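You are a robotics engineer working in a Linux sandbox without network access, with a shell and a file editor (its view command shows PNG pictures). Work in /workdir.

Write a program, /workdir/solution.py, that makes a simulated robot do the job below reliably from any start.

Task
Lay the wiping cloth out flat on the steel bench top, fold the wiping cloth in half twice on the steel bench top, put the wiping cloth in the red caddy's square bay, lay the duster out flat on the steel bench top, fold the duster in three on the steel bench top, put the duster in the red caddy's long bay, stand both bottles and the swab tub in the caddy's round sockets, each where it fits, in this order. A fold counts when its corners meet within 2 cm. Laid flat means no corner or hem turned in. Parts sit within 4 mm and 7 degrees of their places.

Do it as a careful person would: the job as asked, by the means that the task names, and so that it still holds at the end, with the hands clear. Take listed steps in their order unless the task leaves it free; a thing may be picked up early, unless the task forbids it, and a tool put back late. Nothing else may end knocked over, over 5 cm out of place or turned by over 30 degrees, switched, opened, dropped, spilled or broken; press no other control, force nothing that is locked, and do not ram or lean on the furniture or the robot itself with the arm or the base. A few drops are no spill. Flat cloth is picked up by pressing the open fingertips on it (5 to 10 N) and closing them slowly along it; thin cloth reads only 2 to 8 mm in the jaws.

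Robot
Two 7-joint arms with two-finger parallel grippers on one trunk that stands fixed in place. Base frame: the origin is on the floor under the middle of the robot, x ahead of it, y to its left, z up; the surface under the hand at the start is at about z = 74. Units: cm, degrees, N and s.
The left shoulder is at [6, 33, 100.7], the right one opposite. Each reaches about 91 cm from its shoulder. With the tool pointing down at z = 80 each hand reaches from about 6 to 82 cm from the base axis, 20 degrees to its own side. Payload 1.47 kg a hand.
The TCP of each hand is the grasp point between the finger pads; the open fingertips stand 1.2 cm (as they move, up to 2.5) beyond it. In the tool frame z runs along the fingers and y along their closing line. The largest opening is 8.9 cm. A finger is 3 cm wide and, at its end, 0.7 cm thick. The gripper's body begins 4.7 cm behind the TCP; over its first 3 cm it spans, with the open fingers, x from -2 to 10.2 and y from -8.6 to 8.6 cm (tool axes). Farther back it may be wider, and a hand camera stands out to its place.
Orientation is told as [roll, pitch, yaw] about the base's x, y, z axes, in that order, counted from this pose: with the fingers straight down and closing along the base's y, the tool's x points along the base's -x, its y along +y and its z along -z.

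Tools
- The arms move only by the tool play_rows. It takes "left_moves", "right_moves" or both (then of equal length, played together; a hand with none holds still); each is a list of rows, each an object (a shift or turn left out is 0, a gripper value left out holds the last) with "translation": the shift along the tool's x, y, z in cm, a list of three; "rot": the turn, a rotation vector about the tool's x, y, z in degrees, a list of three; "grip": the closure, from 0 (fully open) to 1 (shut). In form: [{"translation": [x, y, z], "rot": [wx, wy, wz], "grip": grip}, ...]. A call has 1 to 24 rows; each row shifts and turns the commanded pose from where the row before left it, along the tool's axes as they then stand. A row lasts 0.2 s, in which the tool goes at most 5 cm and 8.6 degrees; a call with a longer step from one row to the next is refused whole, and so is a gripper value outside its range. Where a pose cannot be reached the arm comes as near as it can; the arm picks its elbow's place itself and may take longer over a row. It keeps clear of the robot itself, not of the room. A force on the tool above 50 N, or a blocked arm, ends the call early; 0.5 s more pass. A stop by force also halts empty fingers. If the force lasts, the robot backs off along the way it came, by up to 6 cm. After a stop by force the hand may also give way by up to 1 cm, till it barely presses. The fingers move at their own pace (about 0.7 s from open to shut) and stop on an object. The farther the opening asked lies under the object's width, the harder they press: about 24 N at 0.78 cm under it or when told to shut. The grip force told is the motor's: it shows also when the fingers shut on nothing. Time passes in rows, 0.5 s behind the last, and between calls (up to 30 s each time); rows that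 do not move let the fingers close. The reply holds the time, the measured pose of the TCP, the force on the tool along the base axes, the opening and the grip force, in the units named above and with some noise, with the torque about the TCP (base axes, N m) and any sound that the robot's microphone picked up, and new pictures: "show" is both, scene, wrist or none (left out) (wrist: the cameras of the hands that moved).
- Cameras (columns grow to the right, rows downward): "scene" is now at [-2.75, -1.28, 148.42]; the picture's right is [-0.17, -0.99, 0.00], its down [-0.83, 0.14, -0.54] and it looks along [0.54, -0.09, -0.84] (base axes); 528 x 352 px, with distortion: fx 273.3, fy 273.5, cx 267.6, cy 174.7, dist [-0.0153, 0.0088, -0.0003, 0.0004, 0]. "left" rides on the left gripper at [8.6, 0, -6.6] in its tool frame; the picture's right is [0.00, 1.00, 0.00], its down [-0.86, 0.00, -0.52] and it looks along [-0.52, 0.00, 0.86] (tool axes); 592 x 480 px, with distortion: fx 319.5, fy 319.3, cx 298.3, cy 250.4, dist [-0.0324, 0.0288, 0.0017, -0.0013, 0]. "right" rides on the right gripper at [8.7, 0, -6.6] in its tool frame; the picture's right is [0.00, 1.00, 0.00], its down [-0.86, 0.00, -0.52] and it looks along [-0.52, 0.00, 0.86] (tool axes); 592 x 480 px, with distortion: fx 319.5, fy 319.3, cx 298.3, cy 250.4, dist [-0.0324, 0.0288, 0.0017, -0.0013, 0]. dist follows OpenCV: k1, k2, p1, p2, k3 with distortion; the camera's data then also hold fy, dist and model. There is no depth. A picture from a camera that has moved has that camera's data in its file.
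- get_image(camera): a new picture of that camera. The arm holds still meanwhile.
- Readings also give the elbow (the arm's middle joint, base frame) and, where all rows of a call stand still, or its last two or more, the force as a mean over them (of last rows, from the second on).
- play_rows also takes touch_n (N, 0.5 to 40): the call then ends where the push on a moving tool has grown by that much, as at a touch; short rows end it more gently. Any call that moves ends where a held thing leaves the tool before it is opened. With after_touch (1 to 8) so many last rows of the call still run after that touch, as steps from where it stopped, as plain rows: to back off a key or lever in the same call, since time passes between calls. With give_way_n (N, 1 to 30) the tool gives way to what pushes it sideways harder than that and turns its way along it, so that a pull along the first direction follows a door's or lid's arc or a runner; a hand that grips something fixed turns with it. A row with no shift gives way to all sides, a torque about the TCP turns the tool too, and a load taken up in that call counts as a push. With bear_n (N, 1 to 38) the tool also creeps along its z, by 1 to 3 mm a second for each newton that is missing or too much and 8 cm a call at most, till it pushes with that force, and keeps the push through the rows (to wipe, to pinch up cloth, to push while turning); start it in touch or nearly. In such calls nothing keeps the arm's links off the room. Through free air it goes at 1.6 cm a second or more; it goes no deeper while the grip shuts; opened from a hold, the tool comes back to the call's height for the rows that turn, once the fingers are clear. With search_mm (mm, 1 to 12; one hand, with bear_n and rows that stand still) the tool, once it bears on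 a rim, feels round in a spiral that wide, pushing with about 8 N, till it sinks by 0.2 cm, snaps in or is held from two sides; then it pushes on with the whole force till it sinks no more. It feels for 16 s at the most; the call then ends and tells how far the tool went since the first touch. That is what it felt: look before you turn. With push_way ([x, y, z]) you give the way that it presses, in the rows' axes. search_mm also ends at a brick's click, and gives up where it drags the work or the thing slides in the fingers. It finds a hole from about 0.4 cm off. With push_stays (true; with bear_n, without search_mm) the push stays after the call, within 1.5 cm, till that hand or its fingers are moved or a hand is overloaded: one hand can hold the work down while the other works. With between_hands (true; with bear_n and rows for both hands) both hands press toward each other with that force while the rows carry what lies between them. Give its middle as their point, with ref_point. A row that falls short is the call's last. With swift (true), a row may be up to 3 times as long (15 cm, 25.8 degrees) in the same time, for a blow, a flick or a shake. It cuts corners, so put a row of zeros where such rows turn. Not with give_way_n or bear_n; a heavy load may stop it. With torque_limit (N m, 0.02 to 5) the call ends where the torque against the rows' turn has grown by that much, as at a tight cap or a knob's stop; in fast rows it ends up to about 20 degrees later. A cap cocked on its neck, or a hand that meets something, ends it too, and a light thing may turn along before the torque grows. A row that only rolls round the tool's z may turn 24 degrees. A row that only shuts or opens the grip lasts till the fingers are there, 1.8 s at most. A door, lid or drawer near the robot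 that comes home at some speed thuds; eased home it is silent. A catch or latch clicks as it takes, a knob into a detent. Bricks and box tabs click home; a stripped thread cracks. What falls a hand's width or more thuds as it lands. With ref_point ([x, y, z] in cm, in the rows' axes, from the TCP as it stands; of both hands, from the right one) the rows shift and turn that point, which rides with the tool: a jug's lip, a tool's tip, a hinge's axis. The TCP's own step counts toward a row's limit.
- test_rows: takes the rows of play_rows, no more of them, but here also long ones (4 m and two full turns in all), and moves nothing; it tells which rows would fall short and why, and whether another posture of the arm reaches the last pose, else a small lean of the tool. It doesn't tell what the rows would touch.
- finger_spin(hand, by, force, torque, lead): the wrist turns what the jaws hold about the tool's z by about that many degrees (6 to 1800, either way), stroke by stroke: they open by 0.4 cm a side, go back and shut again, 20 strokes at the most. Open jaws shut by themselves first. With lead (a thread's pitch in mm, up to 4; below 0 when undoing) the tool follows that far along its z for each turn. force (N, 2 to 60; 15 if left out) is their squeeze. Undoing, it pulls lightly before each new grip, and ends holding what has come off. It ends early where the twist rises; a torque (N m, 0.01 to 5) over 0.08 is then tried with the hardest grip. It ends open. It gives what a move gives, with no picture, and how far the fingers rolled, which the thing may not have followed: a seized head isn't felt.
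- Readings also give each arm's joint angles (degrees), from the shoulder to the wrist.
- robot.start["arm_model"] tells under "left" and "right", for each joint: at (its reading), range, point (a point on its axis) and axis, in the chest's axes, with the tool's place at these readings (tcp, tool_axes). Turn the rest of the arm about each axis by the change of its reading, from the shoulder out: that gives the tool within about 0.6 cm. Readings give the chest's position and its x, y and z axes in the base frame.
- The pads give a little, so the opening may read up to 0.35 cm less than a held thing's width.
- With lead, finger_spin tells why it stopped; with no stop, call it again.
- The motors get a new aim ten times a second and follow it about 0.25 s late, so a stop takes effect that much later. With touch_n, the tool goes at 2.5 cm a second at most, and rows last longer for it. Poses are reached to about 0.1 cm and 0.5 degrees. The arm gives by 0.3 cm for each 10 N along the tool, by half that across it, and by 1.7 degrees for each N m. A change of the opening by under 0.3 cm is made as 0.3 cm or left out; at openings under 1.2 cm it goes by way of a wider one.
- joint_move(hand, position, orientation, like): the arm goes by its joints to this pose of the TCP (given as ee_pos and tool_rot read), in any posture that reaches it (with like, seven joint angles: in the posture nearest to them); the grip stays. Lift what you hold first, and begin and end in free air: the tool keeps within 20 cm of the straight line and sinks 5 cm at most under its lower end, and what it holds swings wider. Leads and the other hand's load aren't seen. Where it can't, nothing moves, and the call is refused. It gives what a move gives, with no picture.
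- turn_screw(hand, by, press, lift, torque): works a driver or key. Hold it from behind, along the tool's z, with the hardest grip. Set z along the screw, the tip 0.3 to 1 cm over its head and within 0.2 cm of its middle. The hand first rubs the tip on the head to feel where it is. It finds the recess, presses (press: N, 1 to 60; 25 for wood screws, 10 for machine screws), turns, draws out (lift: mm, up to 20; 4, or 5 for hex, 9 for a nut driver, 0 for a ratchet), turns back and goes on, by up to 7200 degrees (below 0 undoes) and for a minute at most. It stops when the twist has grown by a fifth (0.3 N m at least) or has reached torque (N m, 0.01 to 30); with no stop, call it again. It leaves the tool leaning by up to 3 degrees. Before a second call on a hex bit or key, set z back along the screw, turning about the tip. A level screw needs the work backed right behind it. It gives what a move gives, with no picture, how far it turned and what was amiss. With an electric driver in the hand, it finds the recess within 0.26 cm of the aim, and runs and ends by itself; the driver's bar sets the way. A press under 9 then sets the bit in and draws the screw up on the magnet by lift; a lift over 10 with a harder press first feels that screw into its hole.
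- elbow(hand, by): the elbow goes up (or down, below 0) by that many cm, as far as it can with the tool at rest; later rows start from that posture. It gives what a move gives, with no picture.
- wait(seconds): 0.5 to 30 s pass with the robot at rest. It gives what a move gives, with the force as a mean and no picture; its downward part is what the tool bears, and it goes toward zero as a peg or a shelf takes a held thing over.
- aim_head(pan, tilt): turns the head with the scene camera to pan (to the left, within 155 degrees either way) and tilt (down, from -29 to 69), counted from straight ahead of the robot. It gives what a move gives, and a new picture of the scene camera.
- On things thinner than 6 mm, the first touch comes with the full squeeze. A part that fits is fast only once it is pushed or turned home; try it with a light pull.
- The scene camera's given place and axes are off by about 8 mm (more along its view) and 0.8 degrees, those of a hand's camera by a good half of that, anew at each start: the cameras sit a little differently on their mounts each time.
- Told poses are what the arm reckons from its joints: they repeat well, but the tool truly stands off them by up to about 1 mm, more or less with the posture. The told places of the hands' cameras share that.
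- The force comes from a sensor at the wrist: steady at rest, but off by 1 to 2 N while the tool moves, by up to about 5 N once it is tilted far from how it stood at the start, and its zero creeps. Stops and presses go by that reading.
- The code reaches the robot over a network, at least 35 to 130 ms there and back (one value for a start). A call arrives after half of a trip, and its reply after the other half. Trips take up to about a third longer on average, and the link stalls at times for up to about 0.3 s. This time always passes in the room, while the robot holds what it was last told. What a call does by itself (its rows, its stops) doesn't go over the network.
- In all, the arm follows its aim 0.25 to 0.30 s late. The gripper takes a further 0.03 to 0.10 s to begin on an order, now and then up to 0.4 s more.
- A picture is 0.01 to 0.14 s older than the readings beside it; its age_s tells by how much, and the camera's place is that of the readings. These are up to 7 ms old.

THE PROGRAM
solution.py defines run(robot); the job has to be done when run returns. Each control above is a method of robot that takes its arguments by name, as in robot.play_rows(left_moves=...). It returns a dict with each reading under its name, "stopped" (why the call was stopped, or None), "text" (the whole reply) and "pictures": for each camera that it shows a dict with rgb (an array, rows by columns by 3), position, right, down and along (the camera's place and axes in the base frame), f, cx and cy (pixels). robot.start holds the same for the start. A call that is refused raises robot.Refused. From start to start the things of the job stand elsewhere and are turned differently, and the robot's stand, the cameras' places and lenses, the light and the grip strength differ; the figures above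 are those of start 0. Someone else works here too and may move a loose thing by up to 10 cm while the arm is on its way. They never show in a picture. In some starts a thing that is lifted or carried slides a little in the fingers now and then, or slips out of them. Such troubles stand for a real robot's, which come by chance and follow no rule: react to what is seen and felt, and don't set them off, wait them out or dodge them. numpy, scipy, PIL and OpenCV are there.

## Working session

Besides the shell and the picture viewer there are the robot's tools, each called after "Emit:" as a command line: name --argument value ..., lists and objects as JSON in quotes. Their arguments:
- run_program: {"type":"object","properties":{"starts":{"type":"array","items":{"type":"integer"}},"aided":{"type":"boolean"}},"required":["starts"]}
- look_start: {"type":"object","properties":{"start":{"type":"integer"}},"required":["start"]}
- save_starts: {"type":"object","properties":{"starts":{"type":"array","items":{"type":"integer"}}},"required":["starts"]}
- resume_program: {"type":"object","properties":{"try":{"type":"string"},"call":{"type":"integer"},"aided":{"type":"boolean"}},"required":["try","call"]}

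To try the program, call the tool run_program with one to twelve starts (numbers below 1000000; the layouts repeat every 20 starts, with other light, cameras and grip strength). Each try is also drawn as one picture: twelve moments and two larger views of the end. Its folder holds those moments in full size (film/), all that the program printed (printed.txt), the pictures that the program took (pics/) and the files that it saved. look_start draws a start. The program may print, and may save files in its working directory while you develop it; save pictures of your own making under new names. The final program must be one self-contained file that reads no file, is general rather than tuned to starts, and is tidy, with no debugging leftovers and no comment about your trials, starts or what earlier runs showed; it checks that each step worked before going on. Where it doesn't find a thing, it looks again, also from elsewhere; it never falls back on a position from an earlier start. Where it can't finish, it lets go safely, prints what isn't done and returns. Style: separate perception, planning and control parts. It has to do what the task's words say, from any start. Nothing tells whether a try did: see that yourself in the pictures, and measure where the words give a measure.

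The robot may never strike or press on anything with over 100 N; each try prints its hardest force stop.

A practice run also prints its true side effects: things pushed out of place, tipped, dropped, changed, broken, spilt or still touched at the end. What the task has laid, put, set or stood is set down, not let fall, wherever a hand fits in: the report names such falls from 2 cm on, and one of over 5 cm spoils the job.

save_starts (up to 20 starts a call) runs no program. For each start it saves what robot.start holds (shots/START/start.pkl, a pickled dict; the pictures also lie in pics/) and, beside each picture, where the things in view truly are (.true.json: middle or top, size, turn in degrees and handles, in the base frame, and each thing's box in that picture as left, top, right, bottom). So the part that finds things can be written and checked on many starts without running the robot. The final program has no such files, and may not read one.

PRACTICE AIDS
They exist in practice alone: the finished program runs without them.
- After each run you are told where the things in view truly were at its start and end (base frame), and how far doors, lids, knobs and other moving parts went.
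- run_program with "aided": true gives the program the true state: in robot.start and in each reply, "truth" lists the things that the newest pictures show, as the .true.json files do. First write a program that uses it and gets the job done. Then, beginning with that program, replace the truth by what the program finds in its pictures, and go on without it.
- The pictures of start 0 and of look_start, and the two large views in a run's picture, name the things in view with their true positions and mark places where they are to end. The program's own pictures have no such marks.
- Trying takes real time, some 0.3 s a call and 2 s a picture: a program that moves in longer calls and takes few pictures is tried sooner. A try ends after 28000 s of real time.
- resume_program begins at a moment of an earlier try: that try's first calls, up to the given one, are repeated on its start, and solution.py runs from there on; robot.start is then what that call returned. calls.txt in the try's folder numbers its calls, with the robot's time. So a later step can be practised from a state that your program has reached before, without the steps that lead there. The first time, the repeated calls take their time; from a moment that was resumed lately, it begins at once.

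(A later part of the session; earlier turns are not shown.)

```bash
cd /workdir && cat src/d_cloth.py src/f_plan.py src/i_place.py
```

```text
@dataclass
class Tip:
    """A point that stands out of a cloth's outline. `quality` tells how much it looks like a bare corner."""
    place: np.ndarray
    inward: np.ndarray
    index: int
    quality: float


@dataclass
class Patch:
    """A cloth as seen from above. The outline runs anticlockwise in even steps."""
    outline: np.ndarray
    area: float
    middle: np.ndarray
    whole: bool
    grid: Grid
    inside: np.ndarray
    creases: np.ndarray
    view: View

    def roughness(self, places):
        """The share of these places that shows a hem, fold or wrinkle."""
        return float(np.mean(self.grid.read(self.creases, places) > 0.09))

    def inner_places(self, depth):
        """Places on the cloth at least so far from its outline, or as far as there are any."""
        return self.grid.places(np.argwhere(self.inside > min(depth, 0.8 * self.inside.max()))[:, ::-1])

    def box(self):
        """Middle, direction of the longer side, length and width of the tightest rectangle."""
        middle, size, turn = cv2.minAreaRect(self.outline.astype(np.float32))
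        return np.array(middle), toward(turn if size[0] > size[1] else turn + 90), max(size), min(size)


OUTLINE_STEP = 0.15


def find_patch(view, colour, area, height=0.2):
    """The largest patch of a colour over an area (a Bench), or None."""
    grid = Grid(np.array([area.near, area.right]) - 4, np.array([area.far, area.left]) + 4, OUTLINE_STEP)
    mask, clear, shade = view.from_above([view.coloured(colour), view.clear, np.log(view.bright + 10)],
                                         grid, TABLE + height)
    mask = (cv2.GaussianBlur(mask, (0, 0), 0.8) > 0.5).astype(np.uint8)
    contours = cv2.findContours(cv2.morphologyEx(mask, cv2.MORPH_CLOSE, disc(2)),
                                cv2.RETR_EXTERNAL, cv2.CHAIN_APPROX_NONE)[0]
    contour = max(contours, key=cv2.contourArea, default=None)
    if contour is None or cv2.contourArea(contour) * grid.cell ** 2 < 45:
        return None
    inside = cv2.drawContours(np.zeros_like(mask), [contour], 0, 1, -1)
    depth = cv2.distanceTransform(inside, cv2.DIST_L2, 3)
    outline = even_outline(grid.places(contour[:, 0]))
    shade = cv2.GaussianBlur(shade, (0, 0), 1.3)
    creases = np.hypot(*np.gradient(shade)) / grid.cell * 0.5 * (depth > 4)
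    return Patch(outline=outline, area=float(cv2.contourArea(outline.astype(np.float32))),
                 middle=grid.places(np.argwhere(inside).mean(0)[::-1]),
                 whole=bool(clear[cv2.dilate(inside, disc(2)) > 0].min() > 0.5),
                 grid=grid, inside=depth * grid.cell, creases=creases, view=view)


def even_outline(points):
    """A closed line through the middles of a patch's outer cells, moved out onto its border and evenly spaced."""
    if cv2.contourArea(points.astype(np.float32), oriented=True) < 0:
        points = points[::-1]
    points = (np.roll(points, 1, 0) + 2 * points + np.roll(points, -1, 0)) / 4
    along = np.roll(points, -2, 0) - np.roll(points, 2, 0)
    points = points + 0.45 * OUTLINE_STEP * along[:, ::-1] * [1, -1] / np.maximum(np.hypot(*along.T), 1e-6)[:, None]
    return resampled(points)


def resampled(points, count=None):
    """Evenly spaced points on a closed line: so many, or else OUTLINE_STEP apart."""
    closed = np.vstack([points, points[:1]])
    length = np.concatenate([[0], np.cumsum(np.hypot(*np.diff(closed, axis=0).T))])
    stops = np.linspace(0, length[-1], count or round(length[-1] / OUTLINE_STEP), endpoint=False)
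    return np.column_stack([np.interp(stops, length, closed[:, i]) for i in (0, 1)])


def fit_line(points):
    """A point on the best line, its direction from the first point to the last, and the points' scatter."""
    middle = points.mean(0)
    _, spread, axes = np.linalg.svd(points - middle, full_matrices=False)
    return middle, axes[0] * np.sign(axes[0] @ (points[-1] - points[0]) + 1e-9), spread[1] / math.sqrt(len(points))


def crossing(first, second):
    (p, u), (q, v) = first[:2], second[:2]
    slant = across(u) @ v
    return p + u * (across(q - p) @ v) / slant if abs(slant) > 0.05 else (p + q) / 2


def find_tips(patch):
    """The points that stand out of the outline, best first."""
    line, count = patch.outline, len(patch.outline)
    reach = round(2.2 / OUTLINE_STEP)
    before, after = np.roll(line, reach, 0) - line, np.roll(line, -reach, 0) - line
    opening = np.degrees(np.arctan2(after[:, 0] * before[:, 1] - after[:, 1] * before[:, 0],
                                    (after * before).sum(1))) % 360
    tips = []
    for i in np.argsort(opening):
        if opening[i] > 150:
            break
        if opening[i] > opening[np.arange(i - reach, i + reach + 1) % count].min():
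            continue
        arms = [fit_line(line[(i + way * np.arange(4, 27)) % count]) for way in (1, -1)]
        inward = unit(after[i] / apart(after[i], 0) + before[i] / apart(before[i], 0))
        angle = math.degrees(math.acos(np.clip(arms[0][1] @ arms[1][1], -1, 1)))
        blunt = apart(crossing(*arms), line[i])
        fan = np.array([line[i] + r * toward(heading(inward) + a) for r in np.arange(1.2, 5.5, 0.3)
                        for a in np.linspace(-0.35, 0.35, 9) * min(angle, 100)])
        corner_like = math.exp(-((angle - 88) / 28) ** 2 - (blunt / 0.9) ** 2 - ((arms[0][2] + arms[1][2]) / 0.22) ** 2)
        quality = corner_like * (1 - 0.6 * min(1.0, 2.5 * patch.roughness(fan))) + 0.002 * (150 - opening[i])
        tips.append(Tip(line[i], inward, int(i), quality))
    return sorted(tips, key=lambda tip: -tip.quality)


@dataclass
class Quad:
    """Four straight sides fitted to an outline; the corners run anticlockwise."""
    corners: np.ndarray
    dents: np.ndarray
    waviness: float

    @property
    def sides(self):
        return np.hypot(*(np.roll(self.corners, -1, 0) - self.corners).T)

    @property
    def middle(self):
        return self.corners.mean(0)

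    @property
    def skew(self):
        return abs(apart(self.corners[0], self.corners[2]) - apart(self.corners[1], self.corners[3]))


def fit_quad(patch):
    """The patch as a quadrangle, or None. `dents` tells how far the cloth falls short of each corner."""
    middle, along, length, width = patch.box()
    if patch.area < 0.75 * length * width:
        return None
    corners = middle + (np.array([[1, 1], [-1, 1], [-1, -1], [1, -1]]) * [length / 2, width / 2]) @ [along, across(along)]
    for band in (3.0, 1.2):
        lines, waviness = [], 0.0
        for a, b in zip(corners, np.roll(corners, -1, 0)):
            share = (patch.outline - a) @ (b - a) / apart(a, b) ** 2
            near = np.abs((patch.outline - a) @ across(unit(b - a))) < band
            points = patch.outline[near & (share > 0.17) & (share < 0.83)]
            if len(points) < 0.4 * apart(a, b) / OUTLINE_STEP:
                return None
            lines.append(fit_line(points))
            waviness = max(waviness, np.abs((points - lines[-1][0]) @ across(lines[-1][1])).max())
        corners = np.array([crossing(lines[k - 1], lines[k]) for k in range(4)])
    dents = np.array([max(0.0, ((patch.outline - corner) @ unit(corners.mean(0) - corner)).min()) for corner in corners])
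    return Quad(corners, dents, float(waviness))


def quad_tips(patch, quad):
    """The tips of a cloth that lies almost open."""
    tips = []
    for k, (corner, dent) in enumerate(zip(quad.corners, quad.dents)):
        arms = [unit(quad.corners[(k + way) % 4] - corner) for way in (1, -1)]
        inward = unit(arms[0] + arms[1])
        place = corner + max(dent - 0.2, 0) * inward
        fan = [place + r * toward(heading(inward) + a) for r in np.arange(1.2, 5.5, 0.3) for a in range(-30, 31, 10)]
        quality = math.exp(-dent / 2.5 - 4 * abs(arms[0] @ arms[1])) * (1 - 0.6 * min(1.0, 2.5 * patch.roughness(fan)))
        tips.append(Tip(place, inward, int(np.hypot(*(patch.outline - place).T).argmin()), quality))
    return tips


def lies_as_seen(patch, view, colour, spot):
    """Whether a close view of a spot agrees with the patch."""
    along = np.roll(patch.outline, -6, 0) - np.roll(patch.outline, 6, 0)
    inward = along[:, ::-1] * [-1, 1] / np.maximum(np.hypot(*along.T), 1e-6)[:, None]
    near = np.hypot(*(patch.outline - spot).T) < 12
    mask, agreed = view.coloured(colour), []
    for depth in (1.3, -2.0):
        places = (patch.outline + depth * inward)[near]
        places = places[(patch.grid.read(patch.inside, places) > 0.8) == (depth > 0)]
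        points = np.column_stack([places, np.full(len(places), TABLE + 0.3)])
        agreed += list(((view.read(mask, points) > 0) == (depth > 0))[view.read(view.clear, points)])
    return len(agreed) < 20 or np.mean(agreed) > 0.8


# ================================================================ planning

SHOULDERS = {"left": np.array([6.0, 33.0, 100.7]), "right": np.array([6.0, -33.0, 100.7])}
UPPER_ARM, FOREARM, WRIST_BEHIND, WRIST_ASIDE = 29.8, 35.1, 24.7, 7.6
NEAREST = 22.5
FINGERTIP = 2.45
WIDEST = 8.9
TRAVEL_HEIGHT = TABLE + 16.0


@dataclass
class Pose:
    """A hand: the point between its shut fingertips, its turn about the vertical, the way its fingers
    swing out of the vertical (a level vector in degrees), and its opening (None keeps it)."""
    tip: np.ndarray
    yaw: float
    lean: np.ndarray = field(default_factory=lambda: np.zeros(2))
    gap: float = None

    @property
    def axes(self):
        tilt = Rotation.from_rotvec([self.lean[1], -self.lean[0], 0], degrees=True)
        return (tilt * Rotation.from_euler("z", self.yaw, degrees=True)).as_matrix() @ np.diag([-1.0, 1.0, -1.0])

    @property
    def tcp(self):
        return self.tip - FINGERTIP * self.axes[:, 2]

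    @property
    def xy(self):
        return self.tip[:2]

    def but(self, **changes):
        return replace(self, **changes)

    def moved(self, shift=(0.0, 0.0), up=0.0):
        return self.but(tip=self.tip + at(shift, up))

    def raised_to(self, z):
        return self.but(tip=at(self.tip, z))

    def blend(self, other, share):
        return Pose(self.tip + share * (other.tip - self.tip), self.yaw + share * (other.yaw - self.yaw),
                    self.lean + share * (other.lean - self.lean), other.gap)


def fingers_short(gap):
    """How far the fingertips draw back as the hand opens."""
    return FINGERTIP - float(np.interp(gap, [0, 2.2, 4.0, 6.2, 8.9], [2.44, 2.53, 2.44, 2.08, 1.25]))


def wrist_of(hand, pose):
    along = pose.axes[:, 2]
    behind = pose.tcp - WRIST_BEHIND * along
    back = SHOULDERS[hand] - behind
    return behind + WRIST_ASIDE * unit(back - (back @ along) * along)


def too_near(hand, pose):
    return apart((pose.tcp - WRIST_BEHIND * pose.axes[:, 2])[:2], SHOULDERS[hand][:2]) < NEAREST


def in_reach(hand, pose):
    return apart(wrist_of(hand, pose), SHOULDERS[hand]) < UPPER_ARM + FOREARM - 1.5 and not too_near(hand, pose)


def within_reach(hand, pose):
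    """The pose, leaning from or toward the shoulder as much as it takes to reach it."""
    way = unit(pose.xy - SHOULDERS[hand][:2]) * (-1 if too_near(hand, pose) else 1)
    for lean in range(0, 50, 2):
        leaning = pose.but(lean=pose.lean + lean * way)
        if in_reach(hand, leaning):
            break
    return leaning


def middle_yaw(hand, place):
    """The yaw in the middle of the wrist's range."""
    return 180 + heading(np.asarray(place)[:2] - SHOULDERS[hand][:2])


def wrist_strain(hand, pose):
    return abs(pose.yaw - middle_yaw(hand, pose.tip))


def upright_posture(hand, pose):
    """Rough joint angles for a pose, with the elbow above the line from the shoulder to the hand."""
    side = 1 if hand == "left" else -1
    to_wrist = wrist_of(hand, pose) - SHOULDERS[hand]
    span = min(apart(to_wrist, 0), UPPER_ARM + FOREARM)
    rise = math.degrees(math.asin(to_wrist[2] / apart(to_wrist, 0)))
    at_shoulder = math.degrees(math.acos((UPPER_ARM ** 2 + span ** 2 - FOREARM ** 2) / (2 * UPPER_ARM * span)))
    at_elbow = math.degrees(math.acos((UPPER_ARM ** 2 + FOREARM ** 2 - span ** 2) / (2 * UPPER_ARM * FOREARM)))
    pitch, bend = 80 - rise - at_shoulder, 198 - at_elbow
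    lean = pose.lean @ unit(to_wrist[:2])
    return [-side * heading(to_wrist), pitch, 0.0, bend, 0.0, 180 - pitch - bend - lean,
            side * (pose.yaw - middle_yaw(hand, pose.tip))]


def closing_yaw(hand, place, direction):
    """The easiest yaw at which the fingers close along a direction."""
    return wrap(heading(direction) - 90, middle_yaw(hand, place), 180)


def bulk(hand, pose):
    """Spheres (x, y, z, radius) that hold a hand, its camera and its forearm."""
    half = (WIDEST if pose.gap is None else pose.gap) / 2
    own = np.array([[0, half, 1, 1.6], [0, -half, 1, 1.6], [0, half, -2, 1.8], [0, -half, -2, 1.8],
                    [0, half + 1.6, -6, 2.4], [0, -half - 1.6, -6, 2.4], [8.6, 0, -7.8, 3.2], [6, 0, -11, 3.0],
                    [0, 0, -12, 5.4], [0, 0, -16, 5.4], [0, 0, -20, 5.4], [0, 0, -25, 5.4]], float)
    own[:, :3] = pose.tcp + own[:, :3] @ pose.axes.T
    wrist = wrist_of(hand, pose)
    span = min(apart(wrist, SHOULDERS[hand]), UPPER_ARM + FOREARM)
    back = unit(SHOULDERS[hand] - wrist)
    along = (FOREARM ** 2 + span ** 2 - UPPER_ARM ** 2) / (2 * span)
    elbow = wrist + along * back + math.sqrt(max(FOREARM ** 2 - along ** 2, 0)) * unit([0, 0, 1] - back[2] * back)
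    return np.vstack([own, [[*(wrist + share * (elbow - wrist)), 6.0] for share in (0, 0.2, 0.4, 0.6, 0.8)]])


def room_between(first, second):
    """The smallest gap between two sets of spheres."""
    return float((np.linalg.norm(first[:, None, :3] - second[:, :3], axis=2) - first[:, 3:] - second[:, 3]).min())


def hands_room(poses):
    return room_between(*(bulk(hand, poses[hand]) for hand in HANDS))


def view_pose(hand, place, yaw, height):
    """A pose from which the hand's camera, `height` above the bench, has a place in the middle of its free view."""
    pose = Pose(at(place, TABLE + height - 9.0), yaw, gap=WIDEST)
    return within_reach(hand, pose.moved(-toward(yaw) * (0.33 * height - 8.6)))


def aside(hand, pose):
    """A place on the hand's own side where it can turn freely."""
    return Pose(np.array([38.0, 38.0 if hand == "left" else -20.0, max(pose.tip[2], TRAVEL_HEIGHT + 5)]), pose.yaw)


def side_by_side(middle, line, span, yaws):
    """Both hands on a line that runs from the right one to the left one; close hands lean apart."""
    lean = float(np.interp(span, [10, 20], [14, 0]))
    return {hand: Pose(middle + at(way * line * span / 2, 0), yaws[hand], -way * lean * line)
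            for hand, way in zip(HANDS, (1, -1))}


# ================================================================ the job

class Workplace:
    """Knows the bench, the caddy, where the containers stand and the free part of the bench top."""

    def __init__(self, arms):
        self.arms = arms
        self.bench = self.caddy = self.centre = None
        self.containers = {}

    def survey(self):
        """Find the bench and the caddy, and set the hands' cameras right by views of the caddy from several sides."""
        arms = self.arms
        out_of_sight = {"left": np.array([32.0, 45.0, 106.0]), "right": np.array([35.0, -40.0, 106.0])}
        arms.move({hand: Pose(tip, middle_yaw(hand, tip) + np.clip(arms.pose(hand).yaw - middle_yaw(hand, tip), -150, 150))
                   for hand, tip in out_of_sight.items()})
        scene, rough, bench = self.overview()
        arms.lane = (bench.right + 5, bench.left - 3)
        views = []
        for shift, yaw, height, lean in (((0, 4), 70, 36, 0), ((8, 0), 180, 28, 0), ((12, 0), 180, 34, 25),
                                         ((0, 4), 180, 36, 0), ((0, 2), 290, 36, 0)):
            arms.travel({"right": Pose(at(rough.middle + shift, TABLE + height), yaw, np.array([lean, 0.0]), WIDEST)})
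            views.append(arms.look("right"))
        arms.travel({"right": Pose(at([32, rough.middle[1] - 5], TABLE + 34), 180)})
        for yaw in (180, 270):
            arms.travel({"left": Pose(at(rough.middle + [2, 30], TABLE + 34), yaw, np.array([0.0, -20.0]), WIDEST)})
            views.append(arms.look("left"))
        self.caddy, mounts = fit_caddy(views, rough, HANDS)
        arms.mounts.update({**mounts, **fit_mount(scene, self.caddy)})
        dx, dy = self.caddy.middle - rough.middle
        self.bench = Bench(bench.near + dx, bench.far + dx, bench.right + dy, bench.left + dy)
        self.centre = work_centre(self.bench, self.caddy)
        for container in CONTAINERS:
            seen = list(filter(None, (find_standing(view, container, self.bench) for view in views)))
            agreed = [one.foot for one, other in itertools.permutations(seen, 2) if one.agrees(other)]
            if agreed:
                self.containers[container] = np.median(agreed, axis=0)

    def overview(self):
        """A view from the head, and the caddy and the bench roughly as it shows them."""
        for aim in (None, (-12, 57), (-25, 52), (0, 50), (-12, 64)):
            if aim:
                self.arms.call("aim_head", pan=aim[0], tilt=aim[1])
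            scene = self.arms.look("scene")
            rough = rough_caddy(scene)
            if rough is not None:
                with contextlib.suppress(Trouble):
                    return scene, rough, find_bench(scene, rough)
        raise Trouble("the caddy and the bench are not in view")

    def rest(self, hand):
        """Where a hand waits."""
        y = max(self.centre[1] + 30, 38) if hand == "left" else min(self.centre[1] - 32, -25)
        return Pose(at([36, y], TABLE + 24), 180 if hand == "right" else 270, gap=WIDEST)

    def search(self, container):
        """Look from one place after another until two views agree on how a container stands or lies."""
        sightings = []
        for shift, lean in (((14, 8), 28), ((14, -8), 28), ((14, 22), 28), ((24, 8), 40), ((24, -8), 40), ((2, 0), 10),
                            ((4, 16), 10), ((4, 32), 10), ((20, 30), 35), ((4, -14), 10)):
            pose = Pose(at(self.caddy.middle + shift, TABLE + 30), 180, np.array([lean, 0.0]), WIDEST)
            self.arms.travel({"left": self.rest("left"), "right": pose})
            view = self.arms.look("right")
            new = list(filter(None, (find(view, container, self.bench) for find in (find_standing, find_lying))))
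            for sighting in new:
                if any(map(sighting.agrees, sightings)):
                    return sighting
            sightings += new
        raise Trouble(f"the {container.name} is not found")

    def free_spots(self):
        """Places near the middle of the bench top with nothing about them."""
        scene = self.arms.look("scene")
        spots = [self.centre + [dx, dy] for dy in (-10, -2, 6) for dx in (4, -4, 12)]
        return [spot for spot in spots if not shows_cloth(scene, spot, 9) and self.caddy.gap(spot)[0] > 10
                and all(apart(spot, other) > 13 for other in self.containers.values())]

    def caddy_has_moved(self):
        return caddy_has_moved(self.arms.look("scene"), self.caddy)

    def look_at_caddy(self):
        """Find the caddy anew, as it may have been moved."""
        for height, yaw in ((42, 180), (48, 150), (48, 210)):
            self.arms.travel({"left": self.rest("left"), "right": view_pose("right", self.caddy.middle, yaw, height)})
            view = self.arms.look("right")
            for guess in (self.caddy, rough_caddy(view)):
                if guess is not None:
                    with contextlib.suppress(Trouble):
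                        self.caddy = fit_caddy([view], replace(guess, half=self.caddy.half))[0]
                        return
        raise Trouble("the caddy is not in view")

    def socket(self, container):
        """The middle of the floor of a container's socket: by its rim from close by, or else by the caddy's outline."""
        for _ in range(2):
            near = self.caddy.place(container.socket)
            self.arms.travel({"left": self.rest("left"), "right": Pose(at(near - [4, 0], TRAVEL_HEIGHT), 180, gap=WIDEST)})
            view = self.arms.look("right")
            seen = find_socket(view, container, near, 0.8)
            if seen is not None and apart(seen, near) < 0.6 and not caddy_has_moved(view, self.caddy):
                return at(seen, CADDY_FLOOR)
            self.look_at_caddy()
        return at(self.caddy.place(container.socket), CADDY_FLOOR)
```

```bash
cd /workdir && cat src/k_round.py src/l_job.py && cat dev/hooks.py dev/n3.py dev/build.sh
```

```text
class ContainerWork:
    """Moves the bottles and the tub with the right hand."""

    def __init__(self, arms, place):
        self.arms, self.place = arms, place

    def obstacles(self, but):
        return np.vstack([np.zeros((0, 3))] + [other.surface(at(xy, TABLE + 0.2))
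                                               for other, xy in self.place.containers.items() if other != but])

    def find(self, container):
        """Where a container stands. It is looked for if that isn't known, and stood up if it lies."""
        for _ in range(6):
            if container in self.place.containers:
                return self.place.containers[container]
            sighting = self.place.search(container)
            if sighting.way is None:
                self.place.containers[container] = sighting.foot
            else:
                self.stand_up(container, sighting)
        raise Trouble(f"the {container.name} can't be stood up")

    def clear_the_way(self):
        """Stand aside the containers that are in the way of the cloths, the nearest first."""
        place = self.place
        for _ in range(10):
            container = min(CONTAINERS, key=lambda container: apart(self.find(container), place.centre))
            if apart(self.find(container), place.centre) > CLOTH_ZONE:
                return
            others = [xy for other, xy in place.containers.items() if other != container]
            with contextlib.suppress(Setback):
                self.transfer(container, lambda start: parking_spots(start, others, place.bench, place.caddy, place.centre))
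        raise Trouble(f"the {container.name} can't be moved out of the way")

    def seat(self, container):
        """Stand a container in its socket."""
        place = self.place
        for _ in range(7):
            if place.caddy.gap(self.find(container))[0] < 0 and self.is_seated(container):
                return
            socket = place.socket(container)
            with contextlib.suppress(Setback):
                self.transfer(container, lambda start: [(socket, place.caddy.turn + np.array([90, 270]))])
        raise Trouble(f"the {container.name} doesn't stand in its socket")

    def is_seated(self, container):
        arms, place = self.arms, self.place
        for attempt in range(3):
            socket = at(place.caddy.place(container.socket), CADDY_FLOOR)
            yaw = arms.pose("right").yaw if attempt == 0 else 135 + 30 * attempt
            arms.travel({"right": Pose(at(socket, TRAVEL_HEIGHT + 1 + 2 * attempt), yaw, gap=WIDEST)})
            seen = find_standing(arms.look("right"), container, place.bench, socket)
            if seen is not None and apart(seen.foot, socket[:2]) < 0.75:
                return True
            if attempt == 0:
                place.look_at_caddy()
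        place.containers.pop(container, None)
        return False

    def transfer(self, container, goals_from):
        arms = self.arms
        plan = self.take(container, goals_from)
        stopped = arms.follow([{"right": plan.path[0]}], step=1.2) or arms.follow([{"right": pose} for pose in plan.path])
        arrived = not stopped and not self.place.caddy_has_moved() and self.set_down(container, plan.end)
        held = self.holds(container)
        if held and not arrived:
            self.put_back(container, plan)
        self.release(container)
        if not (held and arrived):
            raise Setback(f"the {container.name} " + ("had to be put back" if held else "slipped"))
        self.place.containers[container] = plan.goal[:2]

    def take(self, container, goals_from):
        """Grip a container after a last look from just above it. Returns the plan for moving it."""
        arms, place = self.arms, self.place
        for _ in range(6):
            start = self.find(container)
            plan = plan_transfer(container, start, goals_from(start), self.obstacles(container), place.caddy)
            clear = container.height - container.grip_height + 5.0
            arms.travel({"left": place.rest("left"), "right": plan.grip.moved(up=clear)})
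            seen = find_standing(arms.look("right"), container, place.bench, at(start, TABLE))
            if seen is None:
                del place.containers[container]
                continue
            place.containers[container] = seen.foot
            if apart(seen.foot, start) > 1.0:
                continue
            plan.grip = plan.grip.moved(seen.foot - start)
            arms.move({"right": plan.grip.moved(up=clear - 1.5)})
            if not arms.follow([{"right": plan.grip}], step=0.5, touch_n=6.0) and self.grip(container):
                return plan
            self.release(container)
        raise Trouble(f"the {container.name} can't be gripped")

    def grip(self, container):
        self.arms.open(["right"], 2 * container.radius - 1.2)
        return self.holds(container)

    def holds(self, container):
        return abs(self.arms.opening("right") - 2 * container.radius) < 0.6

    def set_down(self, container, end):
        """Lower a held container until it stands. Where it meets a socket's rim, try a little to each side."""
        arms, end = self.arms, end.but(gap=None)
        for shift in [(0, 0)] + [0.35 * toward(angle) for angle in range(0, 360, 60)]:
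            here = arms.pose("right")
            if not self.holds(container) or arms.follow([{"right": here.moved(up=0.6)}] * any(shift)
                                                        + [{"right": end.moved(shift).raised_to(here.tip[2] + 0.6 * any(shift))}]):
                return False
            if arms.feel_down("right", end.tip[2] - 1.2) < end.tip[2] + 2.45:
                return True
        return False

    def put_back(self, container, plan):
        here = self.arms.pose("right")
        reached = int(np.argmin([apart(pose.xy, here.xy) for pose in plan.path]))
        way_back = [here.raised_to(max(here.tip[2], plan.path[reached].tip[2]))] + plan.path[reached::-1]
        self.arms.follow([{"right": pose} for pose in way_back], step=2.0)
        self.set_down(container, plan.grip)

    def release(self, container):
        self.arms.open(["right"], 2 * container.radius + 1.8)
        self.arms.rise(["right"], max(TRAVEL_HEIGHT - self.arms.pose("right").tip[2], 1.0))
        self.place.containers.pop(container, None)

    def stand_up(self, container, lying):
        """Take a lying container to a free spot and turn it upright, or at least the right way round for that."""
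        arms, place = self.arms, self.place
        obstacles = np.vstack([self.obstacles(container), place.caddy.surface()])
        grip, end = plan_righting(container, lying, place.free_spots(), obstacles)
        arms.travel({"left": place.rest("left"), "right": grip.moved(up=7)})
        if arms.feel_down("right", grip.tip[2] - 1.5, 4.0) < grip.tip[2] + 0.8:
            arms.rise(["right"], 0.25)
            if self.grip(container):
                above = [pose.raised_to(TABLE + 19) for pose in (arms.pose("right"), end)]
                arms.follow([{"right": pose} for pose in above + [end.moved(up=3.5)]], step=2.5, turn=5.0)
                if self.holds(container):
                    arms.feel_down("right", end.tip[2] - 2.0)
        self.release(container)


def attempt(arms, action, times=3):
    """Do a step; after a trouble, empty the hands and go at it again."""
    for left in reversed(range(times)):
        try:
            return action()
        except Trouble:
            if not left:
                raise
            arms.empty_hands()


def run(robot):
    arms = Arms(robot)
    place = Workplace(arms)
    containers = ContainerWork(arms, place)
    wiping_cloth, duster = WipingClothWork(arms, place, WIPING_CLOTH), DusterWork(arms, place, DUSTER)
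    steps = [("find the bench and the caddy", place.survey),
             ("stand the bottles and the tub out of the way", containers.clear_the_way),
             ("slide the duster out of the way", duster.move_aside),
             ("flatten, fold and stow the wiping cloth", wiping_cloth.put_away),
             ("flatten, fold and stow the duster", duster.put_away)]
    steps += [(f"stand the {container.name} in its socket", functools.partial(containers.seat, container))
              for container in CONTAINERS]
    try:
        while steps:
            attempt(arms, steps[0][1])
            del steps[0]
    except (Trouble, OutOfTime) as trouble:
        print(f"Stopped: {trouble}. Not done: {'; '.join(name for name, _ in steps)}.")
    arms.deadline = math.inf
    with contextlib.suppress(Trouble):
        arms.empty_hands()
        if place.centre is not None:
            arms.travel({hand: place.rest(hand) for hand in HANDS})


# ---- dev hooks
import time as _time, pickle as _pickle, os as _os, traceback as _tb
np.set_printoptions(precision=1, suppress=True, linewidth=200)
_LOG = open("log.txt", "w"); _T0 = _time.time(); _N = [0]; _A = [None]; _os.makedirs("dbg", exist_ok=True)
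def log(*a):
    s = _A[0].readings if _A[0] else {}
    print(f"[{_N[0]}] t={s.get('time', 0):.0f} r={_time.time() - _T0:.0f}", *a, file=_LOG, flush=True)
def truth(name):
    for t in _A[0].readings.get("truth") or []:
        if t["name"] == name: return t
REAL_LIMIT = [3000]; VERBOSE = [0]
_call = Arms.call
def _logged(self, tool, **k):
    if _time.time() - _T0 > REAL_LIMIT[0] + (150 if self.deadline == math.inf else 0): log("WATCHDOG"); raise OutOfTime("watchdog")
    _before = self.readings["time"]
    _A[0] = self; rep = _call(self, tool, **k); _N[0] += 1
    for cam, pic in rep.get("pictures", {}).items(): self.last_picture = pic
    extra = [l for l in rep["text"].split("\n") if not l.startswith(("left_", "right_", "time", "chest", "head")) and "joints allow" not in l]
    extra = [l for l in extra if not l.startswith(("hardest press", "stops so far"))]
    if tool == "joint_move" and (VERBOSE[0] or np.abs(np.array(k["like"]) - rep[k["hand"] + "_joint angles"]).max() > 30): log("joint_move", k["hand"], np.array(k["like"]), np.array(rep[k["hand"] + "_joint angles"]), f"{rep['time'] - _before:.1f}s out {self.elbow_out(k['hand']):.1f}")
    if "touch_n" in k and "as much as was asked;" in str(rep.get("stopped")): return rep
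    if extra and tool not in ("get_image", "wait") and "bear_n" not in k: log("   !", " | ".join(extra)[:260])
    elif rep.get("stopped"): log("   ! stopped", rep["stopped"])
    return rep
Arms.call = _logged
def _after(cls, name, report):
    f = getattr(cls, name)
    def g(self, *a, **k):
        r = f(self, *a, **k); report(self, r, *a, **k); return r
    setattr(cls, name, g)
def _before(cls, name, report=None):
    f = getattr(cls, name)
    def g(self, *a, **k):
        log(">", name, *(report(self, *a, **k) if report else ())); return f(self, *a, **k)
    setattr(cls, name, g)
def _tinit(self, *a): Exception.__init__(self, *a); log("RAISE", type(self).__name__, *a)
Trouble.__init__ = _tinit
def state(tag, hands=HANDS):
    a = _A[0]
    log(tag, *[f"| {h[0]} tip {a.pose(h).tip} yaw {a.pose(h).yaw:.0f} F {a.force(h)} w {a.opening(h)}" for h in hands])
_after(Arms, "follow", lambda s, r, wp, *a, **k: r and "touch_n" not in k and state("   follow: " + str(r)[:60] + " goal " + str({h: (p.tip, round(p.yaw)) for h, p in wp[-1].items()}), list(wp[0])))
_after(Arms, "pinch", lambda s, r, grips, *a, **k: log("pinched", a[:1], [s.opening(h) for h in grips]))
_after(Arms, "tauten", lambda s, r, *a: log(f"taut {r:.1f}", s.opening("left"), s.opening("right")))
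_after(Arms, "feel_down", lambda s, r, hand, z, *a: log(f"felt {r - z:.2f} over the lowest", s.opening(hand)))
def corner_errors(t, q):
    C = np.array(t["own_corners"]); return np.array([np.hypot(*(q.corners - c[:2]).T).min() for c in C]), C[:, 2] - 74
_LAST = {}
def _seen(self, p, *a, **k):
    t = truth(self.cloth.name) or {}; q = fit_quad(p)
    log("SEE", self.cloth.colour, f"area {p.area / self.cloth.side ** 2:.2f}", "open", t.get("lies_open"), "top", t.get("top_z"),
        f"sides {q.sides} dents {q.dents} wav {q.waviness:.1f} skew {q.skew:.1f}" if q else "", f"short {corner_errors(t, q)[0]}" if q and t and t.get("lies_open", 0) > .88 else "")
    _pickle.dump(dict(pic=self.arms.last_picture, cam=p.view.camera, mount=self.arms.mounts.get(p.view.camera), truth=t, colour=self.cloth.colour, bench=vars(self.place.bench)), open(f"dbg/{_N[0]:04d}.pkl", "wb"))
    _LAST.update(p=p, t=t, n=_N[0]); show()
_after(ClothWork, "see", _seen)
def show(marks=()):
    p, t = _LAST["p"], _LAST["t"]
    cv2.imwrite(f"dbg/{_LAST['n']:04d}.png", draw_patch(p, t.get("own_corners"), marks=marks, text=f"{_os.getcwd().split('start')[-1]}:{_LAST['n']} {t.get('lies_open')}"))
def _approached(self, r, grips, patch):
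    show([g.xy for g in grips.values()])
    if not r: log("MOVED")
_after(ClothWork, "approach", _approached)
_after(Workplace, "survey", lambda s, r: _pickle.dump(dict(mounts=s.arms.mounts, bench=vars(s.bench), caddy=vars(s.caddy), containers={c.name: xy for c, xy in s.containers.items()}), open("dbg/survey.sv", "wb")))
_after(Workplace, "caddy_has_moved", lambda s, r: r and log("CADDY MOVED", truth("caddy")))
_after(Workplace, "search", lambda s, r, c: log("searched", c.name[:3], r, truth(c.name)))
_after(ContainerWork, "is_seated", lambda s, r, c: log("SEATED" if r else "NOT SEATED", c.name[:3]))
_fold_error = fold_error
def fold_error(quad, length, width):
    r = _fold_error(quad, length, width); judge(f"{r:.2f}", "duster" if width < 10 else "wiping cloth"); return r
_after(ClothWork, "is_in_bay", lambda s, r, p: log("IN BAY" if r else "NOT IN BAY", s.place.caddy.beyond(s.cloth.bay, p.outline).max(0)))
_after(ClothWork, "lay_flat", lambda s, r: log("FLAT", s.cloth.colour, _LAST["t"] and (_LAST["t"].get("lies_open"), *corner_errors(_LAST["t"], r[1]))))
for _n in ("shake_loose", "put_down", "slide_to", "fetch", "lay_in_bay", "nudge_into_bay"): _before(ClothWork, _n)
_before(ClothWork, "smooth", lambda s, p, strokes, poses: [f"{k.need:.1f}" for k in strokes.values()])
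_before(ClothWork, "spread", lambda s, plan: (plan.nip.inset, "flip" * bool(plan.flip)))
for _n in ("transfer", "put_back", "stand_up"): _before(ContainerWork, _n, lambda s, c, *a: (c.name[:3],))
_before(Arms, "empty_hands"); _before(Workplace, "look_at_caddy")
_fc = find_standing
def find_standing(view, container, bench, near=None):
    r = _fc(view, container, bench, near); t = truth(container.name)
    if _A[0] and _N[0] > 30 and np.allclose(_A[0].last_picture["position"], view.told_place):
        if r is None or t and apart(r.foot, t["centre"][:2]) > 0.4 or near is not None and apart(r.foot, near[:2]) > 0.7: log("  find", container.name[:3], r and r.foot, "expected", near, "true", t and (t["centre"], t["tilt"]))
        _pickle.dump(dict(pic=_A[0].last_picture, cam=view.camera, mount=_A[0].mounts.get(view.camera), truth=t, name=container.name, bench=vars(bench), near=near), open(f"dbg/c{_N[0]:04d}.pk", "wb"))
    return r
def guarded(f, *a, **k):
    try: return f(*a, **k)
    except Trouble as e: pass
    except OutOfTime: raise
    except Exception: log(_tb.format_exc())
def start_number():
    import re; return int(re.search(r"start(\d+)", _os.getcwd()).group(1))
def resumed(robot, run):
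    arms = Arms(robot); _A[0] = arms; place = Workplace(arms)
    d = _pickle.load(open(f"/workdir/runs/{run}_start{start_number()}/dbg/survey.sv", "rb"))
    arms.mounts.update(d["mounts"]); place.bench = b = Bench(**d["bench"]); place.caddy = Caddy(**d["caddy"])
    arms.lane = (b.right + 5, b.left - 3); place.centre = work_centre(b, place.caddy)
    return arms, place
whole_job = run
def run(robot):
    global _T0; _T0 = _time.time()
    try: guarded(main, robot)
    except OutOfTime: pass
    log("END")
def judge(tag, name):
    t = truth(name)
    if not t: return log("JUDGE", tag)
    C = np.array(t["own_corners"]); D = np.linalg.norm(C[:, None] - C[None], axis=2)
    if name == "duster":
        k = 0 if D[0, 1] > D[0, 3] else 1; C = np.roll(C, -k, 0); u = unit((C[1] - C[0] + C[2] - C[3])[:2]); v = across(u)
        log("JUDGE", tag, f"len {D[k, (k + 1) % 4]:.1f} {D[(k + 2) % 4, (k + 3) % 4]:.1f} across", np.abs([(C[3] - C[0])[:2] @ v, (C[2] - C[1])[:2] @ v]), "along", np.array([(C[3] - C[0])[:2] @ u, (C[2] - C[1])[:2] @ u]), "z", C[:, 2] - 74)
    else: log("JUDGE", tag, "pairs", np.array([D[0, 1], D[2, 3], D[0, 3], D[1, 2], D[0, 2], D[1, 3]]), "z", C[:, 2] - 74)
REAL_LIMIT[0] = 2900
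def main(robot):
    whole_job(robot)
#!/bin/bash
cd /workdir; cat src/*.py dev/draw.py dev/hooks.py dev/$1.py > solution.py; python3 -m py_compile solution.py
```

```bash
cd /workdir && cat dev/n1.py dev/n2.py | head -120; echo ......; grep -n "VARIANT\|variant\|Nip(" dev/m*.py dev/e1[0-6].py | head -50; sed -n 1,60p src/c_caddy.py
```

```text
REAL_LIMIT[0] = 700
def main(robot):
    np.set_printoptions(precision=2)
    arms = Arms(robot); _A[0] = arms; place = Workplace(arms); place.survey()
    t = truth("caddy"); log("surveyed", place.caddy, t and t["centre"], {c.name: xy for c, xy in place.containers.items()})
    work = ContainerWork(arms, place)
    for c in CONTAINERS: place.locate(c)
    for c in sorted(CONTAINERS, key=lambda c: apart(place.containers[c], place.centre)): guarded(work.park, c)
    place.look_at_caddy(); log("caddy", place.caddy)
    for c in CONTAINERS: guarded(work.seat, c)
    log("DONE", [c.name for c in work.seated])
REAL_LIMIT[0] = 1400
STARTS = [0, 1, 2, 3, 5, 6, 8, 9, 12, 15, 17, 18]
def main(robot):
    np.set_printoptions(precision=2)
    n = STARTS.index(start_number() % 20)
    arms = Arms(robot); _A[0] = arms; place = Workplace(arms); place.survey()
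    work = ContainerWork(arms, place)
    for c in CONTAINERS: place.locate(c)
    for c in CONTAINERS: guarded(work.seat, c)
    log("SEATED", [c.name[:3] for c in work.seated]); np.set_printoptions(precision=1)
    d = ClothWork(arms, place, DUSTER); w = ClothWork(arms, place, WIPING_CLOTH)
    w.slide_to(w.see(42), np.array([place.bench.near + 16, place.bench.left - 13]))
    d.soft, d.flip = [(Nip(3.9, 3.9, 7, 1.2), False), (Nip(3.3, 3.4, 7, 0.8), False), (None, True)][n % 3]; log("VARIANT", d.soft, d.flip)
    ironed = 0
    for attempt in range(9):
        patch = d.see(); quad = fit_quad(patch); off = unevenness(patch, quad, d.cloth)
        if off < 0.7 or ironed >= 3: break
        plan = off < 4.5 and quad.sides.min() > d.cloth.side - 3.2 and plan_smoothing(quad, d.cloth)
        if plan: d.smooth(patch, *plan); ironed += 1
        else: guarded(d.open_further, patch, quad)
    log("DONE")
......
dev/m2.py:34:        setv(g, r); log("VARIANT", g, r)
dev/m3.py:5:    CORNER_INSET, CORNER_GAP, CORNER_SLANT, CORNER_SHIFT, CORNER_FORCE = GRIPS[g]; log("VARIANT", g)
dev/m4.py:6:    CORNER_INSET, CORNER_GAP, CORNER_SLANT, CORNER_SHIFT, CORNER_FORCE = GRIPS[g]; log("VARIANT", g)

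CADDY_ROUNDING = 1.2
BENCH_SIZE = (70.0, 128.0)


@dataclass
class Caddy:
    middle: np.ndarray
    turn: float
    half: np.ndarray

    @property
    def axes(self):
        return np.array([toward(self.turn), toward(self.turn + 90)])

    def gap(self, places):
        """Signed distance from the outer wall."""
        over = np.abs((np.atleast_2d(places) - self.middle) @ self.axes.T) - (self.half - CADDY_ROUNDING)
        return np.hypot(*np.maximum(over, 0).T) + np.minimum(over.max(1), 0) - CADDY_ROUNDING

    def place(self, own):
        """A place that is given in the caddy's own axes."""
        return self.middle + np.asarray(own) @ self.axes

    def corners(self):
        return self.place(np.array([[1, 1], [1, -1], [-1, -1], [-1, 1]]) * self.half)

    def surface(self):
        points = Grid(-self.half, self.half + 0.1, 1.5).points(RIM).reshape(-1, 3)
        return np.column_stack([self.place(points[:, :2]), points[:, 2]])

    def beyond(self, bay, places):
        """How far places lie outside of a bay, along and across the caddy; below 0 inside."""
        return np.abs((np.atleast_2d(places) - self.middle) @ self.axes.T - bay.middle) - bay.half

    def off_outline(self, view, rays):
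        """How far rays of a view pass outside of the caddy's silhouette."""
        return np.minimum(self.gap(view.hit(rays, CADDY_FOOT)), self.gap(view.hit(rays, RIM)))


@dataclass(frozen=True)
class Bay:
    """A bay's middle and half size in the caddy's axes."""
    name: str
    middle: tuple
    half: tuple


SQUARE_BAY = Bay("square bay", (-6.1, 6.5), (9.3, 9.3))
LONG_BAY = Bay("long bay", (0.0, -9.6), (15.4, 6.2))


def caddy_rays(view):
    border = view.outline(view.coloured("red"))
    return view.rays(border) if len(border) > 100 else None


def rough_caddy(view):
    """The caddy from one picture, or None."""
    rays = caddy_rays(view)
```

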